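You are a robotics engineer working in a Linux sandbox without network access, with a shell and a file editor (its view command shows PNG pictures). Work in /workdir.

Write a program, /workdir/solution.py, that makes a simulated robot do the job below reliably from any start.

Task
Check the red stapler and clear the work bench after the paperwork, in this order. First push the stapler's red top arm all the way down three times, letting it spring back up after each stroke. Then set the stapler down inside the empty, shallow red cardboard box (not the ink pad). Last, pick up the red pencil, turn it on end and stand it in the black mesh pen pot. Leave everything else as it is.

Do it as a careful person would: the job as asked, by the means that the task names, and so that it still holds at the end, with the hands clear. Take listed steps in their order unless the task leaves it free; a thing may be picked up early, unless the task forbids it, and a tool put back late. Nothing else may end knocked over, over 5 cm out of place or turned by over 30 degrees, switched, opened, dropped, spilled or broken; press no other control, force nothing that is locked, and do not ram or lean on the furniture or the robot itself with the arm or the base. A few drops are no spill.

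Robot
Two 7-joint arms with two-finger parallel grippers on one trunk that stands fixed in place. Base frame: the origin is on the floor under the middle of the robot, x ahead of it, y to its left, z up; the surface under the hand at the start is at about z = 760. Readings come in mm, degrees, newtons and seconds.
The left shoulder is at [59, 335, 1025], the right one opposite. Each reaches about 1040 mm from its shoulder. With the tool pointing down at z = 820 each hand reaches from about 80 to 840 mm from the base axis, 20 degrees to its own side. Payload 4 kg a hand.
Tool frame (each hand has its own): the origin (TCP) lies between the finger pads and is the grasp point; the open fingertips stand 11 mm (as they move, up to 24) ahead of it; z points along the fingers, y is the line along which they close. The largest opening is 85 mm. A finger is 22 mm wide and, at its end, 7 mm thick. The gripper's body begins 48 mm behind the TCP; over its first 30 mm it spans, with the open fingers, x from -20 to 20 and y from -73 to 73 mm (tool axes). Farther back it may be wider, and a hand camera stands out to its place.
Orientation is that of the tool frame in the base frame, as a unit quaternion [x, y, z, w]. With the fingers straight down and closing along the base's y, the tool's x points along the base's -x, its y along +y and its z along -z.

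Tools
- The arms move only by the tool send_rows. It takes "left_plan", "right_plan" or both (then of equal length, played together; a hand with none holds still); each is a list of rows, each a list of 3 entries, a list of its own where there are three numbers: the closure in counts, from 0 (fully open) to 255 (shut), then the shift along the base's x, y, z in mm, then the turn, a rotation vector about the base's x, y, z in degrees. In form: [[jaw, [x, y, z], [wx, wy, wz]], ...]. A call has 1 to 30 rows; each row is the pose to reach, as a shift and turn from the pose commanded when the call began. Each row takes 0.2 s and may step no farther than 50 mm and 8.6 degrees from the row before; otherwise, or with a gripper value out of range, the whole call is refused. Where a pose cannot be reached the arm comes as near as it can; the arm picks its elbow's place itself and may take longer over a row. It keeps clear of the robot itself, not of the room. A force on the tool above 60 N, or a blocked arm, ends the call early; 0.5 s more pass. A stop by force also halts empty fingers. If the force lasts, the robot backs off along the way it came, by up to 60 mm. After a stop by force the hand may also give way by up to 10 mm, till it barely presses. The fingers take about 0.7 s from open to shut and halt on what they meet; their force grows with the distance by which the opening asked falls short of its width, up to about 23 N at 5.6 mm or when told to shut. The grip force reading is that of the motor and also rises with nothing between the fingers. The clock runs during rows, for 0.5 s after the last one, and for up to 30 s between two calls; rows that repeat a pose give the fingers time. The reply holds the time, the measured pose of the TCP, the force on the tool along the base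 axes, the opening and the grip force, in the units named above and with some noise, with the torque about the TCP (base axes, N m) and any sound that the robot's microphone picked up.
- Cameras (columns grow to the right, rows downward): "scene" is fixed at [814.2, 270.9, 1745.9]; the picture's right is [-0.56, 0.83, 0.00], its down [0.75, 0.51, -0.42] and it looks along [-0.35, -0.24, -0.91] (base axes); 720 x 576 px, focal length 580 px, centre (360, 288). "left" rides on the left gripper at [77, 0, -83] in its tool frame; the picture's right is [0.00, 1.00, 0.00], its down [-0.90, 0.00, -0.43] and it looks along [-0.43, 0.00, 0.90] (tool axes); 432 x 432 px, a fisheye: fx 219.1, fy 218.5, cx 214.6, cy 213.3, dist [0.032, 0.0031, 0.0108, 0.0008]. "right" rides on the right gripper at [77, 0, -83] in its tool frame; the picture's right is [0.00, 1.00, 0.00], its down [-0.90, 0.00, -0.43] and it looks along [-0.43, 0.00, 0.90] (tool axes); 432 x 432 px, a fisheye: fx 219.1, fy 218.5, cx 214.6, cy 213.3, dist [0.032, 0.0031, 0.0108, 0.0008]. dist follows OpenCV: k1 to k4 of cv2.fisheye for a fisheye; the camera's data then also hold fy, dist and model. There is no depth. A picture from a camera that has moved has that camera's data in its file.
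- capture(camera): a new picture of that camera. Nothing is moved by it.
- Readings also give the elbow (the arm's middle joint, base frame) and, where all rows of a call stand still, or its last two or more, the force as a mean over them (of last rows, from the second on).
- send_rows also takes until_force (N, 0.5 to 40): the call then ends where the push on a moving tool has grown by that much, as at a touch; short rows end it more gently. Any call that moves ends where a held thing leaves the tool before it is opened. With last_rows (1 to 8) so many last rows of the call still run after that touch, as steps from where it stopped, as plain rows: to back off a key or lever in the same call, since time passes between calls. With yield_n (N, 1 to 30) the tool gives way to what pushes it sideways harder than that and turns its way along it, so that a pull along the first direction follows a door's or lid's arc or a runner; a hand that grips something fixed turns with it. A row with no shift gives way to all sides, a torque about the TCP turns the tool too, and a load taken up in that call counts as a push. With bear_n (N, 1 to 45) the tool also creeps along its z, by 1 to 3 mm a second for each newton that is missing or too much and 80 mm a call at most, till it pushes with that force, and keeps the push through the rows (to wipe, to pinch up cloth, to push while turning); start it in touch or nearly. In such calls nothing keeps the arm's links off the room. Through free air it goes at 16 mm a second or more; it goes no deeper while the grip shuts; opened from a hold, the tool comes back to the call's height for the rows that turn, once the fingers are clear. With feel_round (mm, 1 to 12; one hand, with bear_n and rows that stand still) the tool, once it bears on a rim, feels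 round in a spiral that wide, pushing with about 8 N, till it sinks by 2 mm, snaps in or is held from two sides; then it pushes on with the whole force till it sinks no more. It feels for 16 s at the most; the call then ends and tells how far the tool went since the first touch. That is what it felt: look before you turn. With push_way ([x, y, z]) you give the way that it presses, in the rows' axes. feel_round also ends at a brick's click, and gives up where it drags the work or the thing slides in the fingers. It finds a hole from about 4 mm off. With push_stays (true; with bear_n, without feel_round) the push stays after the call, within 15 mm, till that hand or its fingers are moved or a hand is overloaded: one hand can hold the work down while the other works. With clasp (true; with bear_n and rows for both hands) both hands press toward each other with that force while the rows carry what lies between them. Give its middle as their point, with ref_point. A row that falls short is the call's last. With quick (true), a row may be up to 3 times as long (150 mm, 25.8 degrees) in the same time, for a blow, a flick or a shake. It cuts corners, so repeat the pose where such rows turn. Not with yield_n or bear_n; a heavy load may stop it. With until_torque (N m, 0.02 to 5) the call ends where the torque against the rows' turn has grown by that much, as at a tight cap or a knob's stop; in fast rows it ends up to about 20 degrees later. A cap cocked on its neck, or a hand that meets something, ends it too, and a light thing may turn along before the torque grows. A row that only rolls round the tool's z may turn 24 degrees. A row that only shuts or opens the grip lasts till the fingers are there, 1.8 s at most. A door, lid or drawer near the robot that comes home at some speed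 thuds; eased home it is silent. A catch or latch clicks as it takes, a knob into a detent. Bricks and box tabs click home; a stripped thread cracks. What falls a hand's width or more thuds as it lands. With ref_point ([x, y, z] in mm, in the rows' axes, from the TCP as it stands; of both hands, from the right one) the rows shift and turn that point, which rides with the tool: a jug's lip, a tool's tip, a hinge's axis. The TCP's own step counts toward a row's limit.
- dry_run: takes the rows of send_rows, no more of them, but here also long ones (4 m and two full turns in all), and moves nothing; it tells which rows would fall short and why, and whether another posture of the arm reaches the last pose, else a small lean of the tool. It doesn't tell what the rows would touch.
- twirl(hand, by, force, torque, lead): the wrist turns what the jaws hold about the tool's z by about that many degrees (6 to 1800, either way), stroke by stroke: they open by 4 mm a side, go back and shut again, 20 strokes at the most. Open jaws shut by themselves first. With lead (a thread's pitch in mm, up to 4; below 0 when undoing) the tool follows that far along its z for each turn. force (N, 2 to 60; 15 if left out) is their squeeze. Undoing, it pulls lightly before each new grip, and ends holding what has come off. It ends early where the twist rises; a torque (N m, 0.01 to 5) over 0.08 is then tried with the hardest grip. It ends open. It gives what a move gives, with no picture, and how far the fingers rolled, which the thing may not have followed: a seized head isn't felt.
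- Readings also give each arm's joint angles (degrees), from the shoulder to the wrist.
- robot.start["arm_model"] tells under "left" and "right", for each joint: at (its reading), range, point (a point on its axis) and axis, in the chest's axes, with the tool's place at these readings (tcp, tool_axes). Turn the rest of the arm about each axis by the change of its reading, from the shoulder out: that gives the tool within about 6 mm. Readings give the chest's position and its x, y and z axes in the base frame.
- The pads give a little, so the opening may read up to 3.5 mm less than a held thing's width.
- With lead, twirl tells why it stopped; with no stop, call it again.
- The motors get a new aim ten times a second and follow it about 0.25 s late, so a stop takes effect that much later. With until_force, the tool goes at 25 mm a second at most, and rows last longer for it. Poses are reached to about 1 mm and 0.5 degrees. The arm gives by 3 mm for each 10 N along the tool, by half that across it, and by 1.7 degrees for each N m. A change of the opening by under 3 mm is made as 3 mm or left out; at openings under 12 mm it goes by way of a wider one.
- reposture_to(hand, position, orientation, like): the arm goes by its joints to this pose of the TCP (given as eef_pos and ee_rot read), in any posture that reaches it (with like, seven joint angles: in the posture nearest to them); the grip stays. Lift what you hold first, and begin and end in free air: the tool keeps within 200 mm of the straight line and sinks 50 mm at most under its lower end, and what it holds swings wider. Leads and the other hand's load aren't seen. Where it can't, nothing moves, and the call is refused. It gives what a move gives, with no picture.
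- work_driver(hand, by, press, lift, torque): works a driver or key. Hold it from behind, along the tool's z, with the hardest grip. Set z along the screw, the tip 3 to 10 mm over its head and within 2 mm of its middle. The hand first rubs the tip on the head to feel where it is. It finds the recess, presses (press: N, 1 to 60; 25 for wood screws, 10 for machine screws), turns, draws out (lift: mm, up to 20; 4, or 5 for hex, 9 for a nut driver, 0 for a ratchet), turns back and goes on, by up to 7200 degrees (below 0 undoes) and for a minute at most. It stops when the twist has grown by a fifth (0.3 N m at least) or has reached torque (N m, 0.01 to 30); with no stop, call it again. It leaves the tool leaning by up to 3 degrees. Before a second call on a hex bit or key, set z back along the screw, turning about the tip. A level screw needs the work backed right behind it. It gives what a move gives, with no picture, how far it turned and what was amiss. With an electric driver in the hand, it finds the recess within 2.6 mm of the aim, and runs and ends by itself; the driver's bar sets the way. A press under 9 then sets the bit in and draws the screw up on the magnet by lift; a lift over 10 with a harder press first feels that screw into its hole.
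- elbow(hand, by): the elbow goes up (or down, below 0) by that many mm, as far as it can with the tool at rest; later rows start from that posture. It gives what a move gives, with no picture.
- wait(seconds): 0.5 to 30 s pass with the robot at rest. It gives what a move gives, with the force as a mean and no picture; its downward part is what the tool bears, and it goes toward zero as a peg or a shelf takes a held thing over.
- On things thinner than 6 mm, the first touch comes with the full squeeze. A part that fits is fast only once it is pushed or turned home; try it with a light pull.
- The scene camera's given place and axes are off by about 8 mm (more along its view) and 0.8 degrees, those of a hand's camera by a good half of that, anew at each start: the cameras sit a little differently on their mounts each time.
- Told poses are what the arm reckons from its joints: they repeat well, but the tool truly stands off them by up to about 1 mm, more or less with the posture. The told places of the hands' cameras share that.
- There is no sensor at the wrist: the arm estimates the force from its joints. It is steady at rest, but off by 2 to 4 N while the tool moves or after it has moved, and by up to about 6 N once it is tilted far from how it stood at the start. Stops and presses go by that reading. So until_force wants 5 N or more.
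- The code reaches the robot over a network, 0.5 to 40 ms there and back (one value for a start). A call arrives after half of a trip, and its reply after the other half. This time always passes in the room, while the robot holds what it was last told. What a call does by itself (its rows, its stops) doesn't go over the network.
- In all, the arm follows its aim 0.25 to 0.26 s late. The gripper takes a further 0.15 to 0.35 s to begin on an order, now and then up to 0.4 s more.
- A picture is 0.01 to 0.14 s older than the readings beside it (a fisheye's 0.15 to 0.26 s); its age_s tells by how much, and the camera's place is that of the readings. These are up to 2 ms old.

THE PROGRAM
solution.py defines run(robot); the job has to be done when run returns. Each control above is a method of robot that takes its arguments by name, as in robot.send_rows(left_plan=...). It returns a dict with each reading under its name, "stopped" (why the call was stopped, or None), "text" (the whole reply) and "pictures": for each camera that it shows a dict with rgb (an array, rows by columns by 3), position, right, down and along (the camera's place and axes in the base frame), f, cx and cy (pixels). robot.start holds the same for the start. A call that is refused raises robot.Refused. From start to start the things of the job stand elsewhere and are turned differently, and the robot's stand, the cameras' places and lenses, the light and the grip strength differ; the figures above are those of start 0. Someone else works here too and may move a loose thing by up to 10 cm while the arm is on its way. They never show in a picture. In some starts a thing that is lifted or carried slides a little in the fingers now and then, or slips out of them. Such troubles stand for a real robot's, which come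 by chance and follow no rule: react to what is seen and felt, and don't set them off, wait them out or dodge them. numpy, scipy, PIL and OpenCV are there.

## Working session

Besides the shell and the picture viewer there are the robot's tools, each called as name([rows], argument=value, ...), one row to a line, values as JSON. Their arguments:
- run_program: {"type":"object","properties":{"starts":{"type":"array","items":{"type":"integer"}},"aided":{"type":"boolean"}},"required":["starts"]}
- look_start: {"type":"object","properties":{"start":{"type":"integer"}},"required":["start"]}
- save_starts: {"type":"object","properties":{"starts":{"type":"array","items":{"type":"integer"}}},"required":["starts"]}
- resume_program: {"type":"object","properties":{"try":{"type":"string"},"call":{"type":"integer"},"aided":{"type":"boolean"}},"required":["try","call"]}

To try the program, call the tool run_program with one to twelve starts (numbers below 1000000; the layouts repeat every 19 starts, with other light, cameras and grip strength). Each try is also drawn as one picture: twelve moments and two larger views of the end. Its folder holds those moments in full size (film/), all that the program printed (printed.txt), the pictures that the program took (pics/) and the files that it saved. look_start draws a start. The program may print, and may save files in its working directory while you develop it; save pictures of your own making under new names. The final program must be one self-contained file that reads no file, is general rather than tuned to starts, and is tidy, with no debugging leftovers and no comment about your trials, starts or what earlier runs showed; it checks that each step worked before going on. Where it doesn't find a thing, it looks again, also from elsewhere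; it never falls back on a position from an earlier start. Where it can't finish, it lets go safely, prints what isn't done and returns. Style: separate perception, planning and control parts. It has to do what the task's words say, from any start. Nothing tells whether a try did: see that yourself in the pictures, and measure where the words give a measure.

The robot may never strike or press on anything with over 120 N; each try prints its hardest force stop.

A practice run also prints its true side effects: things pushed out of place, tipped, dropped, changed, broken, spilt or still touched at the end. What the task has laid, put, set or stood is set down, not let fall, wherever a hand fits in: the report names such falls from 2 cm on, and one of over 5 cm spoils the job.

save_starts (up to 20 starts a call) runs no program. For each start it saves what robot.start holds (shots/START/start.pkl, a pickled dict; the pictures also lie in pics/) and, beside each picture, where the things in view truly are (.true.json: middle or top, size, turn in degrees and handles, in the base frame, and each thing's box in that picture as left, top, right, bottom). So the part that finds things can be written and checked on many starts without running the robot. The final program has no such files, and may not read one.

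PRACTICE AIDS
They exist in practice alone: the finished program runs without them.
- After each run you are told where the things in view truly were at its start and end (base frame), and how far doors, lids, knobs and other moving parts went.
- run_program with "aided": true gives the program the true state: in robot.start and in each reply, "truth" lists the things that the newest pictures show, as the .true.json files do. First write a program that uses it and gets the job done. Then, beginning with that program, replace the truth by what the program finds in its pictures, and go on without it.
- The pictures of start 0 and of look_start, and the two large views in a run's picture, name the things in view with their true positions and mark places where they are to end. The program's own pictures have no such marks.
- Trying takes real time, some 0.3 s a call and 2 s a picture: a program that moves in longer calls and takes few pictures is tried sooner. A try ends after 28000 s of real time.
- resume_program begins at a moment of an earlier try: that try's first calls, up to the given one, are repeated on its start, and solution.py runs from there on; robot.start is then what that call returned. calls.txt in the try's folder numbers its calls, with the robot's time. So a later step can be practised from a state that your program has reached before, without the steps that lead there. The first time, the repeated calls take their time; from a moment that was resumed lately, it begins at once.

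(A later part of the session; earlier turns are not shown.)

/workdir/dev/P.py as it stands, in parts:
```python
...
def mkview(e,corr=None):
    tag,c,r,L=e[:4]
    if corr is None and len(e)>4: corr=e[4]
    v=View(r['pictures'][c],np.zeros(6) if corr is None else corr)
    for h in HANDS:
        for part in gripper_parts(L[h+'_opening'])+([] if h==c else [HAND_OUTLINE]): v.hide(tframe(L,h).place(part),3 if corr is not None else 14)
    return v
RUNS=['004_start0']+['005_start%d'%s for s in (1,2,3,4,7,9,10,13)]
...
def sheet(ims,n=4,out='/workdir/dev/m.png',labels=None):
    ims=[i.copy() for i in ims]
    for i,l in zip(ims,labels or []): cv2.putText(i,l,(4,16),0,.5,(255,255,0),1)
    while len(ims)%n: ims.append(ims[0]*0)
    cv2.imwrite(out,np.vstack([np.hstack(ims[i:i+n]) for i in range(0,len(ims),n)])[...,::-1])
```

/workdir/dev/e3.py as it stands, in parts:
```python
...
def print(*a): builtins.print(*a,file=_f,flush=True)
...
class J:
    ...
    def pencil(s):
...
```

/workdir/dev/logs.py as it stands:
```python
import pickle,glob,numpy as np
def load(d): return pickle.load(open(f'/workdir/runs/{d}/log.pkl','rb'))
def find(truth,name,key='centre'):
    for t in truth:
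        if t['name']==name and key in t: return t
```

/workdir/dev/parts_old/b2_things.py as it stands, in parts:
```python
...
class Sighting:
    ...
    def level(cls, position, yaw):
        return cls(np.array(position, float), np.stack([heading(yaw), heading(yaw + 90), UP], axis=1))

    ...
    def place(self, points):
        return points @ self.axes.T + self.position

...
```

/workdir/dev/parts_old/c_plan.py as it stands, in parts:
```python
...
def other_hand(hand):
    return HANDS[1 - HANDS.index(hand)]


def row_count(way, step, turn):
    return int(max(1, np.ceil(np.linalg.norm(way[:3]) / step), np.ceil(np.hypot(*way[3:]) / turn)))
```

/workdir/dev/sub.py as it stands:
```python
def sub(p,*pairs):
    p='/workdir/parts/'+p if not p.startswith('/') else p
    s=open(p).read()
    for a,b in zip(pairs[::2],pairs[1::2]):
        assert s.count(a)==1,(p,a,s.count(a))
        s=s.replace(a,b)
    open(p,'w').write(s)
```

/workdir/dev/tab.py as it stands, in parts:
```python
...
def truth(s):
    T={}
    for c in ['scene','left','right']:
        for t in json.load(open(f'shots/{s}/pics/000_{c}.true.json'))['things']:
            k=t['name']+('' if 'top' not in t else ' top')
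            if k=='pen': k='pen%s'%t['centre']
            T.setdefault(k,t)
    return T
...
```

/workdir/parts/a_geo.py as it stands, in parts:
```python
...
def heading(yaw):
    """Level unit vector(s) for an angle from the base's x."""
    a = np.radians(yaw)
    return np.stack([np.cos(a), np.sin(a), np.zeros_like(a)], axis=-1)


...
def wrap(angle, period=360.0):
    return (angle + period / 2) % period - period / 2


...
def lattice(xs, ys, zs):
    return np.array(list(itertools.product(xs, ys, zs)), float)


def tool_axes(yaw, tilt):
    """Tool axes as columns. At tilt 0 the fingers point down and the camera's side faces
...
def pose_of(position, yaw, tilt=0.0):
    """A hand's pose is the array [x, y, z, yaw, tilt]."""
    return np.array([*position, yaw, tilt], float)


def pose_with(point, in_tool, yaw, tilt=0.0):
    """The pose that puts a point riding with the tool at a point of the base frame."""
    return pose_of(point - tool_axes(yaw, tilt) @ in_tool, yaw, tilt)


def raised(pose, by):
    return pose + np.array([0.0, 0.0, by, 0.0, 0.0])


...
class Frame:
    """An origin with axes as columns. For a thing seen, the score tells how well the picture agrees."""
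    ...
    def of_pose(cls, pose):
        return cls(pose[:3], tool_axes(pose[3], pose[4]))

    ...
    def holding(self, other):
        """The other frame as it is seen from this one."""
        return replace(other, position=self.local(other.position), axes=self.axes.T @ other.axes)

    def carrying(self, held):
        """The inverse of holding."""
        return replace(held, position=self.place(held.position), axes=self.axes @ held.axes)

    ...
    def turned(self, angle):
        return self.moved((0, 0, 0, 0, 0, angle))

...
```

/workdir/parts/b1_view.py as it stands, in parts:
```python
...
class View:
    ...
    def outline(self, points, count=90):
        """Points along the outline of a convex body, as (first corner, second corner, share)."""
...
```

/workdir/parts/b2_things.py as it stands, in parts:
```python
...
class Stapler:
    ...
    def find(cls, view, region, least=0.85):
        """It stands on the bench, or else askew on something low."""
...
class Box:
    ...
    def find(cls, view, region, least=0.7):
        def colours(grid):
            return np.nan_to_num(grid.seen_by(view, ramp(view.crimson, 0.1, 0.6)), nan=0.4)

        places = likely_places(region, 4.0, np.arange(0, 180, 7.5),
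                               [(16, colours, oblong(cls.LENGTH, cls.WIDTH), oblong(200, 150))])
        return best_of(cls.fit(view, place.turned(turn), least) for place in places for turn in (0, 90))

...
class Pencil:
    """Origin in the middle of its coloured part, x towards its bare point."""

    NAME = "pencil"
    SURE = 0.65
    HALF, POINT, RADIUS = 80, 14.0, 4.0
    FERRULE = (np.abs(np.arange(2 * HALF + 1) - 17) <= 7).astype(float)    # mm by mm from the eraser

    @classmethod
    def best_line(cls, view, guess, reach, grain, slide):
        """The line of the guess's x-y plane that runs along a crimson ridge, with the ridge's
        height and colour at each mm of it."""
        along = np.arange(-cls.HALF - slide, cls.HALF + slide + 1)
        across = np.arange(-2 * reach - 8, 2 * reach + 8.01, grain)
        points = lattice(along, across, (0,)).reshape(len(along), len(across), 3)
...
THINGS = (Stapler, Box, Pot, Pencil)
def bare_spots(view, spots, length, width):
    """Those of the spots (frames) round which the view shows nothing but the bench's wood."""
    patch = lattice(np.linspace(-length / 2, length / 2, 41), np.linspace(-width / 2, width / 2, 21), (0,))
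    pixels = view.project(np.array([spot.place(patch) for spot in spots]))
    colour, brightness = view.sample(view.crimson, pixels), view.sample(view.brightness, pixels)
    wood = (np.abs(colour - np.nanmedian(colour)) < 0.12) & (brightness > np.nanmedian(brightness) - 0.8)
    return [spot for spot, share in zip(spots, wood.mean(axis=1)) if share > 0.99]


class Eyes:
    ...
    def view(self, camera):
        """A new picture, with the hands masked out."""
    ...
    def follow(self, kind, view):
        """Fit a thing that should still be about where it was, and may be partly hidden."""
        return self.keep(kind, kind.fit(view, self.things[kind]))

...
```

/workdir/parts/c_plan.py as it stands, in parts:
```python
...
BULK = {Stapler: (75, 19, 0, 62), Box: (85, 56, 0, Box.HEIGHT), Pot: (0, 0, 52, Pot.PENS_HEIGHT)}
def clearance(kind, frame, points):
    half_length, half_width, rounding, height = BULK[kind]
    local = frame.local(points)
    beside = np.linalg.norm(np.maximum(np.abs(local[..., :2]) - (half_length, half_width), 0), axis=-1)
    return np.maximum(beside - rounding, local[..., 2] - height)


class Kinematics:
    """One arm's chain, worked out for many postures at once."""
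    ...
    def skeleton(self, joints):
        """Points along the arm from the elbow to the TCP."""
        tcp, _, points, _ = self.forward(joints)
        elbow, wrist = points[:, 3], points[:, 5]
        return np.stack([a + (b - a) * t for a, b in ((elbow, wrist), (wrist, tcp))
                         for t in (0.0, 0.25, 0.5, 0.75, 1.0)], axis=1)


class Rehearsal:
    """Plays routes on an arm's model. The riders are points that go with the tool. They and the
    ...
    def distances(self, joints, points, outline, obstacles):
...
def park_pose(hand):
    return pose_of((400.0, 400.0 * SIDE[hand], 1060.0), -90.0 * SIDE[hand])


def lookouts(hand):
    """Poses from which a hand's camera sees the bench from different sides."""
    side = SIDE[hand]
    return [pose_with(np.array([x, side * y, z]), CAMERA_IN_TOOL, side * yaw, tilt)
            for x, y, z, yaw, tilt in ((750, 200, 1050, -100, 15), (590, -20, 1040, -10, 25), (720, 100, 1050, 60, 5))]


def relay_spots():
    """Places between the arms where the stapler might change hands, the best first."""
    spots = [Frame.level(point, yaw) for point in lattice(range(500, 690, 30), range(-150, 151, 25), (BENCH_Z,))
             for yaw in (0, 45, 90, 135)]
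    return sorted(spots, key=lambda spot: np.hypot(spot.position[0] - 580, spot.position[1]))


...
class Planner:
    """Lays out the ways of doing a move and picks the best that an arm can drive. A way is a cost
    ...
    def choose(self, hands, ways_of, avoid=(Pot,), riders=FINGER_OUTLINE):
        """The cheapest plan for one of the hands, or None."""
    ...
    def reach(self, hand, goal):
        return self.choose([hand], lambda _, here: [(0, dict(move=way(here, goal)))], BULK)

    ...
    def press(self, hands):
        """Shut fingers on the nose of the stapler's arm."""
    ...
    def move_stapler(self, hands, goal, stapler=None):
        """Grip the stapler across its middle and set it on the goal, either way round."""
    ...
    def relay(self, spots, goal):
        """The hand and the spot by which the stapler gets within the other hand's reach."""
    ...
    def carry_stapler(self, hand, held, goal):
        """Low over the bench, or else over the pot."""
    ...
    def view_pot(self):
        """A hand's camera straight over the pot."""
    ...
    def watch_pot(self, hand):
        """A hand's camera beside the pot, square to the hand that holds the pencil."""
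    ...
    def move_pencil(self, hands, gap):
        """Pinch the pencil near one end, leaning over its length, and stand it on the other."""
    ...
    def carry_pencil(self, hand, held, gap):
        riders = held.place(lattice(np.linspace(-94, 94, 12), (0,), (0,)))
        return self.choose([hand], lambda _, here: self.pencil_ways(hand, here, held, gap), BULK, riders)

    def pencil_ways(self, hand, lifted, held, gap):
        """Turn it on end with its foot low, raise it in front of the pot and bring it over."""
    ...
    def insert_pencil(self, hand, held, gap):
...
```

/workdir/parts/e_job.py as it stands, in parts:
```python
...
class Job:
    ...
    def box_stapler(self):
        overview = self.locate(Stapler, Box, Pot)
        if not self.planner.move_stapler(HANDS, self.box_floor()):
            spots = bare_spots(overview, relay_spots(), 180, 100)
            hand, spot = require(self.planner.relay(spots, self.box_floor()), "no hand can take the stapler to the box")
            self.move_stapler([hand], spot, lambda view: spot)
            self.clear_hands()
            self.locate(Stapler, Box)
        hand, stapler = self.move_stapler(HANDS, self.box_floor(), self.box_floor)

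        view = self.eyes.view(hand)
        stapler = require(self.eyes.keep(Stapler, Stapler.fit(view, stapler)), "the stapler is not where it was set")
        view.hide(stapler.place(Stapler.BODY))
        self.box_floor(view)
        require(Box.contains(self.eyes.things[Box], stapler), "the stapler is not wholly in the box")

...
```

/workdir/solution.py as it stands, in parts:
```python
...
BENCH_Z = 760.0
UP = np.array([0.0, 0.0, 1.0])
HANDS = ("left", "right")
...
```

View /workdir/dev/m.png

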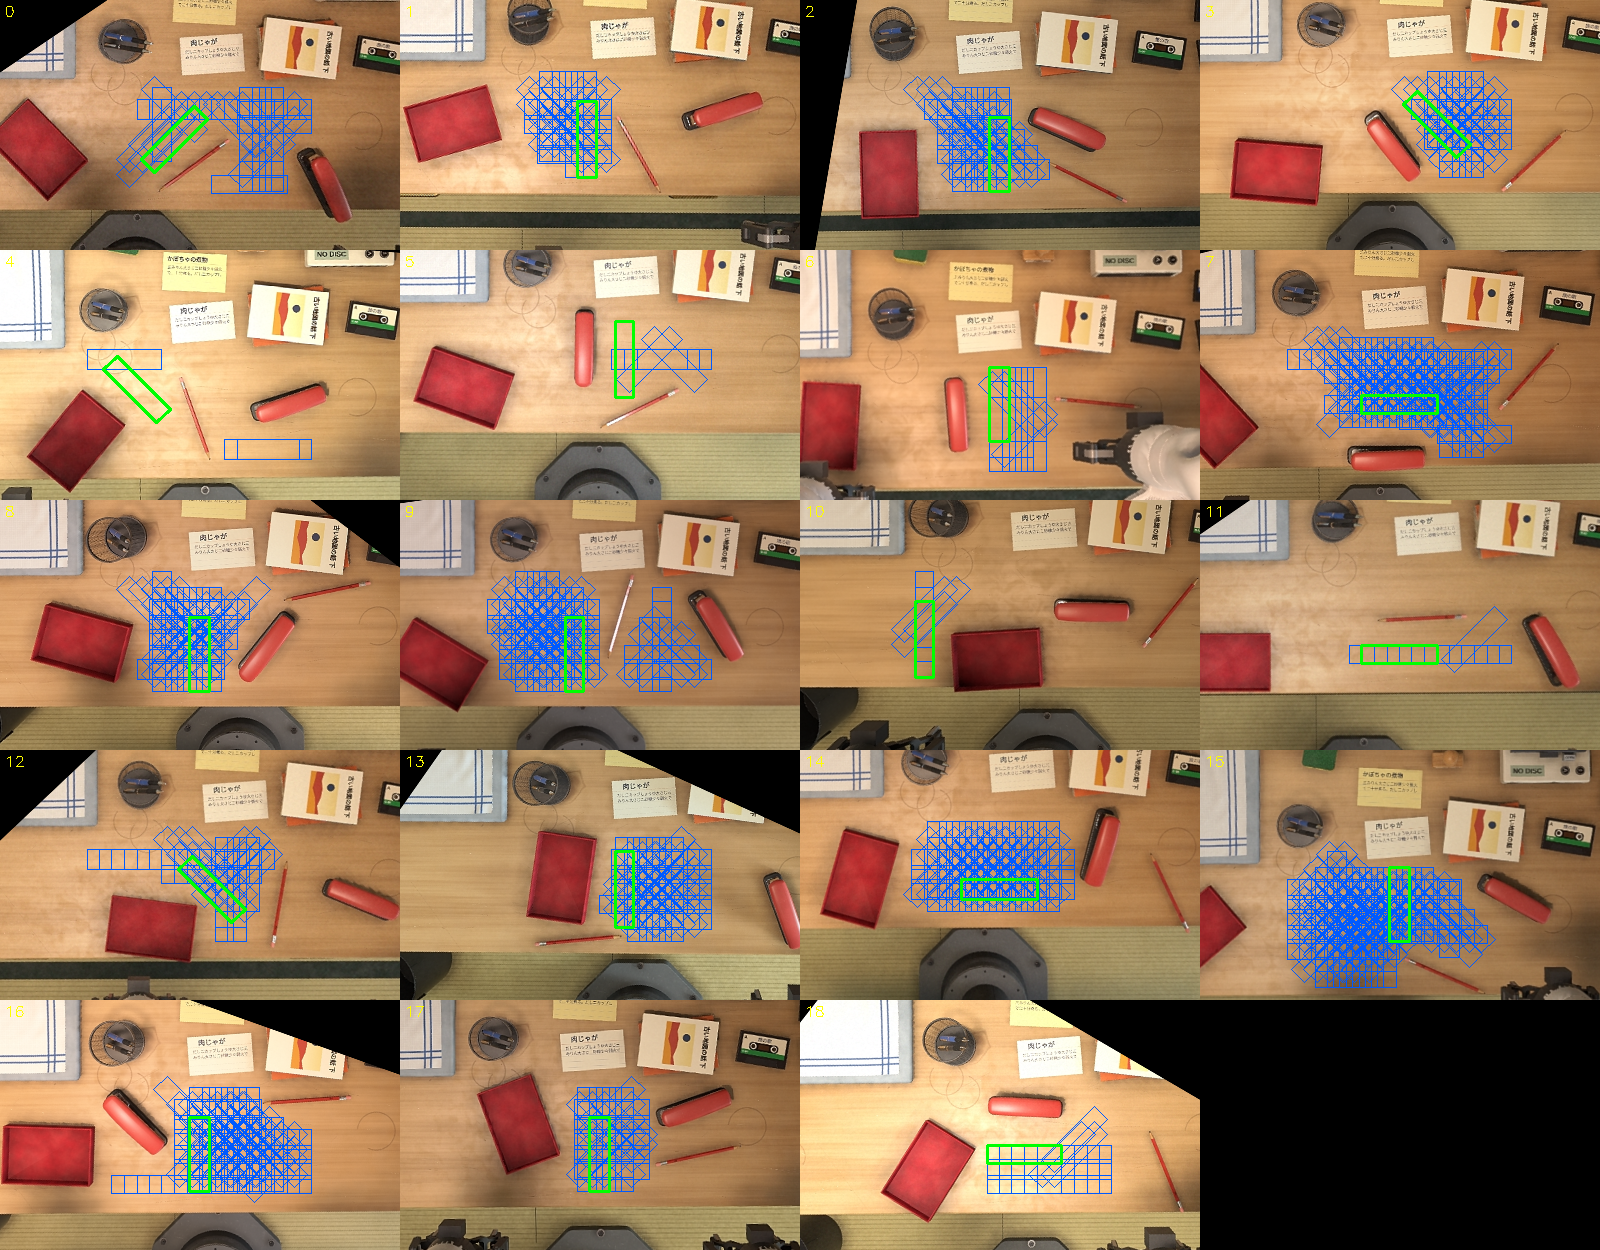

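```bash
cd /workdir/dev && python - <<'E'
from sub import sub
sub('b2_things.py','''    return [spot for spot, share in zip(spots, wood.mean(axis=1)) if share > 0.99]''','''    glare = brightness > view.brightness.max() - 0.02
    return [spot for spot, share in zip(spots, (wood | glare).mean(axis=1)) if share > 0.99]''',
'''    FERRULE = (np.abs''','''    BODY = lattice(np.linspace(-HALF - POINT, HALF + POINT, 12), (0,), (0,))
    FERRULE = (np.abs''')
sub('c_plan.py','''def relay_spots():
    """Places between the arms where the stapler might change hands, the best first."""
    spots = [Frame.level(point, yaw) for point in lattice(range(500, 690, 30), range(-150, 151, 25), (BENCH_Z,))
             for yaw in (0, 45, 90, 135)]
''','''def relay_spots(pencil):
    """Places between the arms where the stapler might change hands, the best first."""
    spots = [Frame.level(point, yaw) for point in lattice(range(500, 690, 30), range(-150, 151, 25), (BENCH_Z,))
             for yaw in (0, 45, 90, 135)]
    if pencil:
        spots = [spot for spot in spots if clearance(Stapler, spot, pencil.place(Pencil.BODY)).min() > 25]
''','''        riders = held.place(lattice(np.linspace(-94, 94, 12), (0,), (0,)))
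        return self.choose([hand], lambda _, here: self.pencil_ways(hand, here, held, gap), BULK, riders)''',
'''        return self.choose([hand], lambda _, here: self.pencil_ways(hand, here, held, gap), BULK,
                           held.place(Pencil.BODY))''')
sub('e_job.py','relay_spots(), 180','relay_spots(self.eyes.things.get(Pencil)), 180')
E
cat tab.py | head -12; cat > tplan.py <<'E'
from P import *
import os,time; os.chdir('/workdir')
from tab import truth
class Fake:
    def __init__(s,S):
        s.ch={h:Kinematics(S,h) for h in HANDS}; s.q={h:np.radians(S[h+'_joint angles']) for h in HANDS}
        s.p={h:pose_of(S[h+'_eef_pos'],-180*SIDE[h]) for h in HANDS}; s.home={}
    def pose(s,h): return s.p[h].copy()
    def joints(s,h): return s.q[h]
    def drive(s,h,*routes):
        for r in routes:
            for g in r:
                for p in np.linspace(s.p[h],g,1+row_count(g-s.p[h],20,4))[1:]:
                    s.q[h]=s.ch[h].follow(s.q[h][None],p[None,:3],tool_axes(p[3:4],p[4:5]))[0][0]
                s.p[h]=g.copy()
def things_of(s):
    T=truth(s); t=lambda n: find(T,n) or find(T,n,'top')
    xy=lambda n:(t(n).get('centre') or t(n)['top'])[:2]
    return {Stapler:Frame.level([*xy('stapler'),760],t('stapler')['yaw']+180),Box:Frame.level([*xy('red card box'),760],t('red card box')['yaw']+90),
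      Pot:Frame.level([*xy('pen pot'),760],0),Pencil:Frame.level([*xy('pencil'),764],t('pencil')['yaw'])}
def trial(s,rng=None):
    S=pickle.load(open(f'shots/{s}/start.pkl','rb')); A=Fake(S); T=things_of(s); P=Planner(S,A,T); out=[]
    spots=bare_spots(mkview(('s','scene',S,S)),relay_spots(T[Pencil]),180,100)
    if rng is not None:
        K=THINGS[rng.integers(4)]; a=rng.uniform(0,360); T[K]=Frame.level(T[K].position+rng.uniform(40,100)*heading(a),T[K].yaw+rng.uniform(-50,50)); out.append(K.NAME+str(T[K].position[:2].round()))
    def park(h):
        p=A.pose(h); A.drive(h,[raised(p,max(0,950-p[2]))]); pl=P.reach(h,park_pose(h))
        if pl: A.drive(h,pl.move)
        else: out.append('noparkroute')
        q=A.home.setdefault(h,A.q[h].copy()); d=np.degrees(np.abs(q-A.q[h])).max()
        if d>15 or not pl: A.q[h]=q.copy(); A.p[h]=park_pose(h); out.append('swing%d'%d)
    def note(n,pl):
        if not pl: out.append(n+':NONE'); raise StopIteration
        out.append('%s:%s%.1f'%(n,pl.hand[0],pl.cost)); return pl
    t0=time.time()
    try:
        for h in HANDS: park(h)
        if rng is None:
          for h in HANDS:
            for l in lookouts(h): pl=P.reach(h,l); A.drive(h,pl.move) if pl else out.append('nolookout')
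            park(h)
        pl=note('press',P.press(HANDS)); A.drive(pl.hand,pl.look,pl.ready); out[-1]+='t%d'%pl.ready[-1][4]; park(pl.hand)
        goal=Frame.level(T[Box].position+4*UP,T[Box].yaw)
        def mv(hands,goal):
            pl=note('mv',P.move_stapler(hands,goal)); h=pl.hand; A.drive(h,pl.look,pl.grip,pl.lift); held=Frame.of_pose(pl.grip[-1]).holding(T[Stapler]); out[-1]+='t%d'%pl.grip[-1][4]
            pl=note('c',P.carry_stapler(h,held,goal)); A.drive(h,pl.carry,pl.place); T[Stapler]=Frame.of_pose(A.pose(h)).carrying(held); park(h)
        if not P.move_stapler(HANDS,goal):
            r=P.relay(spots,goal)
            if not r: note('relay',None)
            mv([r[0]],r[1])
        mv(HANDS,goal)
        pl=note('top',P.view_pot()); A.drive(pl.hand,pl.look); park(pl.hand)
        pl=note('pen',P.move_pencil(HANDS,-15)); h=pl.hand; A.drive(h,pl.look,pl.ready,pl.grip,pl.lift); held=Frame.of_pose(pl.grip[-1]).holding(T[Pencil]); out[-1]+='P' if held.axes[0,0]<0 else 'E'
        pl=note('c',P.carry_pencil(h,held,-15)); A.drive(h,pl.carry); out[-1]+='h%d'%(pl.carry[0][2]-786)
        w=P.watch_pot(other_hand(h))
        if w: A.drive(w.hand,note('w',w).look); out[-1]+='t%d'%w.look[-1][4]
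        else: out.append('NOWATCH')
        pl=note('ins',P.insert_pencil(h,held,-15)); A.drive(h,pl.carry,pl.place); p=A.pose(h); p[:3]-=90*tool_axes(p[3],p[4])[:,2]; A.drive(h,[p])
        for x in sorted(HANDS,key=lambda x:-A.pose(x)[2]): park(x)
    except StopIteration: pass
    print(s,'%.0fs'%(time.time()-t0),' '.join(out),flush=True)
if __name__=='__main__':
    if len(sys.argv)>1:
        rng=np.random.default_rng(int(sys.argv[1]))
        for s in range(38): trial(s%19,rng)
    else:
        for s in range(19): trial(s)
E
OMP_NUM_THREADS=1 python tplan.py
```

```text
import json,pickle,sys,glob
import numpy as np
def truth(s):
    T={}
    for c in ['scene','left','right']:
        for t in json.load(open(f'shots/{s}/pics/000_{c}.true.json'))['things']:
            k=t['name']+('' if 'top' not in t else ' top')
            if k=='pen': k='pen%s'%t['centre']
            T.setdefault(k,t)
    return T
if __name__=='__main__':
  for s in map(int,sys.argv[1:]):Traceback (most recent call last):
  File "/workdir/dev/tplan.py", line 67, in <module>
    for s in range(19): trial(s)
                        ~~~~~^^^
  File "/workdir/dev/tplan.py", line 22, in trial
    S=pickle.load(open(f'shots/{s}/start.pkl','rb')); A=Fake(S); T=things_of(s); P=Planner(S,A,T); out=[]
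                                                                   ~~~~~~~~~^^^
  File "/workdir/dev/tplan.py", line 19, in things_of
    return {Stapler:Frame.level([*xy('stapler'),760],t('stapler')['yaw']+180),Box:Frame.level([*xy('red card box'),760],t('red card box')['yaw']+90),
                                  ~~^^^^^^^^^^^
  File "/workdir/dev/tplan.py", line 18, in <lambda>
    xy=lambda n:(t(n).get('centre') or t(n)['top'])[:2]
                 ~^^^
  File "/workdir/dev/tplan.py", line 17, in <lambda>
    T=truth(s); t=lambda n: find(T,n) or find(T,n,'top')
                            ~~~~^^^^^
  File "/workdir/dev/logs.py", line 5, in find
    if t['name']==name and key in t: return t
       ~^^^^^^^^
TypeError: string indices must be integers, not 'str'
```

```bash
cd /workdir/dev && sed -i 's/T=truth(s); t=lambda/T=list(truth(s).values()); t=lambda/' tplan.py && OMP_NUM_THREADS=1 python tplan.py
```

```text
0 3s nolookout nolookout nolookout nolookout press:r0.5t0 mv:r3.6t25 c:r2.0 noparkroute swing104 top:l0.4 pen:r3.6E c:r2.4h44 w:l3.3t-30 ins:r4.8 noparkroute swing107
1 5s nolookout nolookout nolookout nolookout press:r0.5t0 mv:r0.8t0 c:r0.2 mv:l0.6t0 c:l0.1 top:l0.4 pen:r5.3E c:r2.6h44 w:l4.6t-30 ins:r4.7 swing55
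2 3s nolookout nolookout nolookout press:r0.5t0 mv:r1.9t15 c:r0.9 swing29 top:l0.4 pen:r3.0E c:r2.0h44 w:l3.7t-30 ins:r4.7 swing69
3 3s nolookout nolookout nolookout nolookout press:l0.6t0 mv:l0.8t0 c:l0.2 top:l0.4 pen:r2.4P c:r2.0h44 w:l3.9t-30 ins:r4.7 swing52
4 3s nolookout nolookout nolookout nolookout press:r0.3t0 mv:l1.6t15 c:l0.4 swing16 top:l0.4 pen:r3.6E c:r2.5h44 w:l3.2t-30 ins:r4.6 swing83
5 2s nolookout nolookout nolookout nolookout press:r1.9t20 mv:r4.5t25 c:r2.6 noparkroute swing84 top:l2.1 pen:r3.2E c:r2.3h44 NOWATCH ins:r0.1 swing88
6 3s nolookout nolookout nolookout nolookout press:l0.4t0 mv:l0.6t0 c:l0.2 top:l0.5 pen:r2.3P c:r1.9h44 w:l2.8t-30 ins:r4.6 swing76
7 3s nolookout nolookout nolookout nolookout press:l0.4t0 mv:l0.8t0 c:l0.4 top:l0.4 pen:r2.7P c:r2.2h44 w:l3.4t-30 ins:r4.7 swing29
8 2s nolookout nolookout nolookout nolookout press:r0.4t0 mv:l1.7t15 c:l0.4 swing17 top:l0.4 pen:NONE
9 3s nolookout nolookout nolookout nolookout press:r0.5t0 mv:r2.1t25 c:r0.7 swing20 top:l0.4 pen:r4.5E c:r3.2h44 w:l3.0t-30 ins:r2.8 swing57
10 2s nolookout nolookout nolookout nolookout press:r0.6t0 mv:r0.8t0 c:r0.1 top:l0.6 pen:r2.9P c:r2.3h44 w:l0.6t80 ins:r0.6 noparkroute swing117
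11 4s nolookout nolookout nolookout nolookout press:r0.6t0 mv:r0.8t0 c:r0.2 mv:l0.8t0 c:l0.3 top:l0.5 pen:NONE
12 2s nolookout nolookout nolookout nolookout press:r0.3t0 mv:r0.6t0 c:r0.3 top:l0.4 pen:r2.7P c:r2.2h44 w:l0.5t80 ins:r0.6 noparkroute swing116
13 3s nolookout nolookout nolookout press:r0.4t0 mv:r1.5t15 c:r0.5 swing17 top:l0.4 pen:l3.5E c:l3.1h84 w:r1.0t80 ins:l1.0 noparkroute swing105
14 5s nolookout nolookout nolookout nolookout press:r1.3t0 mv:r1.3t0 c:r0.5 mv:l0.7t0 c:l0.2 top:l0.4 pen:r3.3E c:r2.0h44 w:l4.6t-30 ins:r4.7 swing46
15 5s nolookout nolookout nolookout nolookout press:r0.4t0 mv:r0.6t0 c:r0.1 mv:l0.7t0 c:l0.2 top:l0.4 pen:r2.5P c:r1.9h44 w:l2.8t-30 ins:NONE
16 2s nolookout nolookout nolookout nolookout press:l1.4t0 mv:l0.6t0 c:l0.2 top:l0.4 pen:NONE
17 3s nolookout nolookout nolookout nolookout press:r0.4t0 mv:r1.9t15 c:r0.8 swing18 top:l0.4 pen:r2.4P c:r2.1h44 w:l2.6t-30 ins:r2.8 swing46
18 2s nolookout nolookout nolookout nolookout press:r1.5t20 mv:r2.2t15 c:r0.9 swing34 top:l0.4 pen:r3.1E c:r2.0h44 w:l3.7t-30 ins:NONE
```

```bash
cd /workdir/dev && cat > why.py <<'E'
from tplan import *
def trace(A,P,h,route,obst=(),riders=FINGER_OUTLINE):
    o=other_hand(h); R=Rehearsal(P.chains[h],P.chains[o].skeleton(A.q[o][None])[0],{k:P.things[k] for k in obst},riders)
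    q=A.q[h][None]; here=A.pose(h)
    for g in route:
        g=g.copy(); g[3]=here[3]+wrap(g[3]-here[3])
        mins=np.full(5,1e9); tr=0; er=0
        for p in np.linspace(here,g,1+row_count(g-here,40,8)):
            rot=tool_axes(p[3:4],p[4:5]); q2,e,pts=R.chain.follow(q,p[None,:3],rot); tr=max(tr,np.degrees(np.abs(q2-q)).max()); er=max(er,e[0]); q=q2
            mins=np.minimum(mins,R.distances(q,pts,R.outline@rot.transpose(0,2,1)+p[None,None,:3],R.obstacles)[0])
        here=g; print(g.round(),'min',mins.round(),'tr %.0f er %.0f'%(tr,er),np.degrees(q[0]).round())
def setup(s):
    S=pickle.load(open(f'shots/{s}/start.pkl','rb')); A=Fake(S); T=things_of(s); P=Planner(S,A,T)
    for h in HANDS: A.drive(h,P.reach(h,park_pose(h)).move)
    return A,T,P
if __name__=='__main__':
    A,T,P=setup(0); print(np.degrees(P.chains['left'].limits).T, np.degrees(A.q['left']), np.degrees(A.q['right']))
    for l in lookouts('left'): trace(A,P,'left',way(A.pose('left'),l)); print()
    for s in (8,11,16):
        A,T,P=setup(s); pen=T[Pencil]; print(s,pen.position,pen.yaw,T[Pot].position)
        for turn in(0,180):
            end=pen.turned(turn); grip=pose_with(end.place(PINCH_SPOT),PINCH_POINT,end.yaw,-15.); lift=raised(grip,45)
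            c,st=next(P.pencil_ways('right',lift,Frame.of_pose(grip).holding(pen),-15))
            trace(A,P,'right',[pose_of(pen.position+130*UP,end.yaw),grip,lift]+st['carry']+st['place'],(Pot,)); print()
E
python why.py
```

```text
[[-175. -126. -175.    2. -175. -117. -175.]
 [ 175.  126.  175.  145.  175.  117.  175.]] [-42.81   7.88 -35.36  97.04   4.68  76.56  96.6 ] [-32.67   6.82 -23.52  97.32   2.79  76.44  98.65]
[ 400.  400. 1060.  -90.    0.] min [ 40.  97. 732. 318. 180.] tr 0 er 0 [-43.   8. -35.  97.   5.  77.  97.]
[ 759.  252.  950. -100.   15.] min [ -1.   1. 732. 201.  94.] tr 23 er 18 [ -0.  72. -33.   1.  17. 108.  95.]
[ 759.  252.  950. -100.   15.] min [-19. -17. 710. 201.  97.] tr 19 er 16 [ -0.  72. -34.   2.  18. 108.  95.]

[ 400.  400. 1060.  -90.    0.] min [ 40.  97. 732. 318. 180.] tr 0 er 0 [-43.   8. -35.  97.   5.  77.  97.]
[556. -14. 950. -10.  25.] min [ 40.  89. 408. 195. 180.] tr 14 er 0 [ 34.  31. -11.  89.  28.  42. -50.]
[556. -14. 932. -10.  25.] min [ 55.  89. 408. 177. 368.] tr 3 er 0 [ 35.  32. -10.  90.  29.  39. -52.]

[ 400.  400. 1060.  -90.    0.] min [ 40.  97. 732. 318. 180.] tr 0 er 0 [-43.   8. -35.  97.   5.  77.  97.]
[685.  40. 961.  60.   5.] min [ 13.  15. 498. 217. 180.] tr 17 er 1 [ 27.  64.  -3.  15.   8. 101. -87.]
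[685.  40. 961.  60.   5.] min [ 13.  15. 498. 217. 198.] tr 0 er 0 [ 27.  64.  -3.  15.   8. 101. -87.]

8 [ 711. -249.  764.] 101.0 [820. 150. 760.]
[ 711. -249.  894.  101.    0.] min [ 34.  44. 719. 152. 140.] tr 10 er 0 [ -5.  60. -38.  44.  33.  83.  80.]
[ 700. -192.  786.  101.  -15.] min [ 34.  44. 588.  37. 187.] tr 4 er 0 [  9.  66. -29.  51.  43.  75.  64.]
[ 700. -192.  831.  101.  -15.] min [ 38.  49. 588.  37. 187.] tr 2 er 0 [  9.  63. -30.  49.  42.  79.  66.]
[ 700. -192.  831.  101.  -15.] min [ 38.  49. 588.  82. 207.] tr 0 er 0 [  9.  63. -30.  49.  42.  79.  66.]
[ 700. -192.  831.   32.  -15.] min [ -3.  -1. 588.  82.  74.] tr 8 er 2 [ 14.  83. -24.  -1.  29. 112.  20.]
[700. -59. 915.  32.  28.] min [ -3.  -1. 553.  82.  72.] tr 41 er 16 [  4.  45. -30.  77.  28.  36.  -8.]
[700.  74. 944.  32.  71.] min [ 41.  77. 446.  70. 265.] tr 15 er 1 [ 46.  48.  21. 104.   9. -42. -22.]
[ 700.   74. 1064.   32.   71.] min [ 41.  99. 437.  70. 297.] tr 6 er 0 [ 45.  34.  19.  99.  17. -25. -24.]
[ 833.  145. 1064.   32.   71.] min [ 46.  63. 437. 137. 280.] tr 11 er 0 [ 33.  51.   3.  63.  30.  -5. -31.]
[833. 145. 903.  32.  71.] min [ 61.  63. 447.  -5. 193.] tr 5 er 0 [ 40.  65.  19.  68.  16. -24. -30.]

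[ 711. -249.  894.  -79.    0.] min [ 38.  45. 694. 152. 166.] tr 11 er 0 [  6.  56.  -4.  45.   3.  79. -87.]
[ 722. -306.  786.  -79.  -15.] min [ 38.  44. 694.  37. 182.] tr 4 er 0 [ -8.  67. -11.  44.  -5.  73. -74.]
[ 722. -306.  831.  -79.  -15.] min [ 39.  42. 789.  37. 182.] tr 3 er 0 [ -8.  64. -11.  42.  -5.  78. -75.]
[ 722. -306.  831.  -79.  -15.] min [ 39.  42. 789.  82. 192.] tr 0 er 0 [ -8.  64. -11.  42.  -5.  78. -75.]
[ 722. -306.  831.   32.  -15.] min [-23. -21. 704.  82.  25.] tr 29 er 17 [  5.  80.  -7.   4.  14. 109.  29.]
[ 711. -116.  924.   32.   28.] min [-81. -79. 594.  82. -89.] tr 25 er 5 [ 22. 104. -14. -79.   7. 127.  23.]
[701.  74. 958.  32.  71.] min [-105. -103.  443.   70. -234.] tr 11 er 0 [  42.  126.  -15. -103.    4.   84.   11.]
[ 701.   74. 1078.   32.   71.] min [-105. -103.  436.   70. -234.] tr 5 er 0 [ 41. 111. -13. -98.   7.  95.  11.]
[ 833.  146. 1078.   32.   71.] min [-100.  -98.  438.  151. -132.] tr 11 er 0 [ 37. 101. -14. -62.   7.  68.  10.]
[833. 146. 917.  32.  71.] min [ -69.  -67.  447.    9. -184.] tr 4 er 0 [ 38. 118. -15. -67.   3.  57.  11.]

11 [678. -27. 764.] 92.0 [870. 150. 760.]
[678. -27. 894.  92.   0.] min [ 27.  29. 510. 141. 179.] tr 14 er 0 [ 20.  65. -32.  29.  29.  90.  58.]
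[676.  31. 786.  92. -15.] min [-21. -19. 392.  37.  51.] tr 27 er 22 [ 39.  93. -23. -19.  37. 109.  65.]
[676.  31. 831.  92. -15.] min [-13. -11. 385.  37. -49.] tr 46 er 70 [ 39.  87. -26. -11.  39. 109.  63.]
[676.  31. 831.  92. -15.] min [-30. -28. 385.  82. -41.] tr 19 er 64 [ 38.  86. -28.  -9.  41. 109.  63.]
[676.  31. 831.  31. -15.] min [-46. -44. 378.  54.  -3.] tr 76 er 263 [ 21.  77. -49.  24.  45. 107. -12.]
[712.  54. 915.  31.  28.] min [-65. -63. 406.  55. -11.] tr 72 er 122 [ 50.  94. -46. -63.  47. 102.  27.]
[748.  77. 944.  31.  71.] min [ -97.  -95.  414.   70. -159.] tr 8 er 0 [ 60. 115. -51. -95.  15.  72.  39.]
[ 748.   77. 1064.   31.   71.] min [ -97.  -95.  416.   70. -159.] tr 5 er 0 [ 57. 102. -46. -91.  24.  79.  37.]
[ 882.  146. 1064.   31.   71.] min [-93. -91. 415. 137. -65.] tr 13 er 0 [ 45.  93. -47. -49.  27.  54.  27.]
[882. 146. 903.  31.  71.] min [ -57.  -55.  430.   -5. -113.] tr 3 er 0 [ 47. 108. -49. -55.  16.  45.  34.]

[678. -27. 894. -88.   0.] min [ 28.  30. 508. 143. 180.] tr 12 er 0 [  26.   63.   -0.   30.    0.   87. -114.]
[680. -85. 786. -88. -15.] min [ 28.  30. 508.  37. 207.] tr 10 er 0 [ 11.  61.  -9.  57.  -8.  59. -99.]
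[680. -85. 831. -88. -15.] min [ 53.  55. 598.  37. 219.] tr 3 er 0 [  11.   58.   -9.   55.   -8.   64. -100.]
[680. -85. 831. -88. -15.] min [ 53.  55. 598.  82. 239.] tr 0 er 0 [  11.   58.   -9.   55.   -8.   64. -100.]
[680. -85. 831.  31. -15.] min [-16. -14. 546.  82.  36.] tr 38 er 21 [ 21.  75. -12.  16.  13. 103.   7.]
[714.  -4. 924.  31.  28.] min [-71. -69. 508.  82. -71.] tr 20 er 29 [ 31. 102. -11. -69.  10. 118.  12.]
[749.  78. 958.  31.  71.] min [ -96.  -94.  459.   70. -219.] tr 10 er 0 [ 38. 124. -12. -94.   4.  78.   9.]
[ 749.   78. 1078.   31.   71.] min [ -96.  -94.  456.   70. -219.] tr 5 er 0 [ 37. 109. -11. -89.   6.  88.   9.]
[ 883.  146. 1078.   31.   71.] min [ -91.  -89.  456.  151. -122.] tr 13 er 0 [ 34.  97. -12. -47.   6.  59.   8.]
[883. 146. 917.  31.  71.] min [ -56.  -54.  464.    9. -148.] tr 4 er 0 [ 34. 113. -13. -54.   3.  49.   9.]

16 [ 704. -212.  764.] 94.0 [820. 150. 760.]
[ 704. -212.  894.   94.    0.] min [ 38.  45. 675. 152. 180.] tr 10 er 0 [  5.  56. -14.  45.  12.  79.  78.]
[ 700. -155.  786.   94.  -15.] min [ 38.  42. 556.  37. 178.] tr 4 er 0 [20. 67. -6. 42. 21. 77. 66.]
[ 700. -155.  831.   94.  -15.] min [ 36.  40. 556.  37. 178.] tr 3 er 0 [20. 65. -6. 40. 20. 81. 67.]
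[ 700. -155.  831.   94.  -15.] min [ 36.  40. 556.  82. 196.] tr 0 er 0 [20. 65. -6. 40. 20. 81. 67.]
[ 700. -155.  831.   33.  -15.] min [-11.  -9. 556.  82.  64.] tr 21 er 16 [ 18.  86.  -5.  -9.   9. 117.  18.]
[700. -41. 915.  33.  28.] min [ 15.  17. 536.  82.  53.] tr 26 er 13 [ 16.  43. -12.  76.   6.  34.   6.]
[700.  73. 944.  33.  71.] min [ 42.  76. 446.  70. 305.] tr 13 er 0 [ 30.  46.  -3. 103.   0. -40.   2.]
[ 700.   73. 1064.   33.   71.] min [ 42.  99. 437.  70. 305.] tr 6 er 0 [ 30.  33.  -3.  99.  -1. -23.   2.]
[ 833.  145. 1064.   33.   71.] min [ 46.  63. 438. 137. 280.] tr 11 er 0 [30. 51. -3. 63.  1. -5.  2.]
[833. 145. 903.  33.  71.] min [ 61.  63. 448.  -5. 200.] tr 4 er 0 [ 29.  64.  -3.  67.   2. -22.   2.]

[ 704. -212.  894.  -86.    0.] min [ 37.  46. 636. 152. 180.] tr 10 er 0 [ 16.  56.  18.  46. -15.  80. -90.]
[ 708. -269.  786.  -86.  -15.] min [ 37.  46. 636.  37. 212.] tr 4 er 0 [  2.  62.   9.  54. -25.  68. -73.]
[ 708. -269.  831.  -86.  -15.] min [ 44.  52. 726.  37. 212.] tr 2 er 0 [  2.  59.   9.  52. -24.  73. -75.]
[ 708. -269.  831.  -86.  -15.] min [ 44.  52. 726.  82. 230.] tr 0 er 0 [  2.  59.   9.  52. -24.  73. -75.]
[ 708. -269.  831.   33.  -15.] min [-14. -12. 686.  82.  41.] tr 12 er 2 [  7.  87.  10. -12.  -4. 119.  26.]
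[705. -98. 924.  33.  28.] min [-81. -79. 589.  82. -95.] tr 21 er 3 [ 16. 105.   0. -79. -10. 127.   9.]
[701.  74. 958.  33.  71.] min [-105. -103.  444.   70. -238.] tr 10 er 0 [  30.  127.    3. -103.   -2.   85.   -2.]
[ 701.   74. 1078.   33.   71.] min [-105. -103.  437.   70. -238.] tr 5 er 0 [ 30. 111.   2. -98.  -2.  96.  -2.]
[ 833.  146. 1078.   33.   71.] min [-100.  -98.  438.  151. -137.] tr 11 er 0 [ 30. 102.   1. -61.  -2.  69.   0.]
[833. 146. 917.  33.  71.] min [ -69.  -67.  448.    9. -187.] tr 4 er 0 [ 30. 119.   2. -67.  -2.  57.   0.]
```

```bash
cd /workdir/dev && cat > t12.py <<'E'
from P import *
ims=[];lab=[]
for d in RUNS:
    for e in load(d):
        if e[0] in('pencil_side','pencil_in','pencil_done') and len(ims)<16 and d not in('005_start2',):
            ims.append(cv2.resize(e[2]['pictures'][e[1]]['rgb'],(400,400))); lab.append(d[4:]+' '+e[0])
sheet(ims,4,labels=lab)
E
python t12.py
```

```text
(no output)
```

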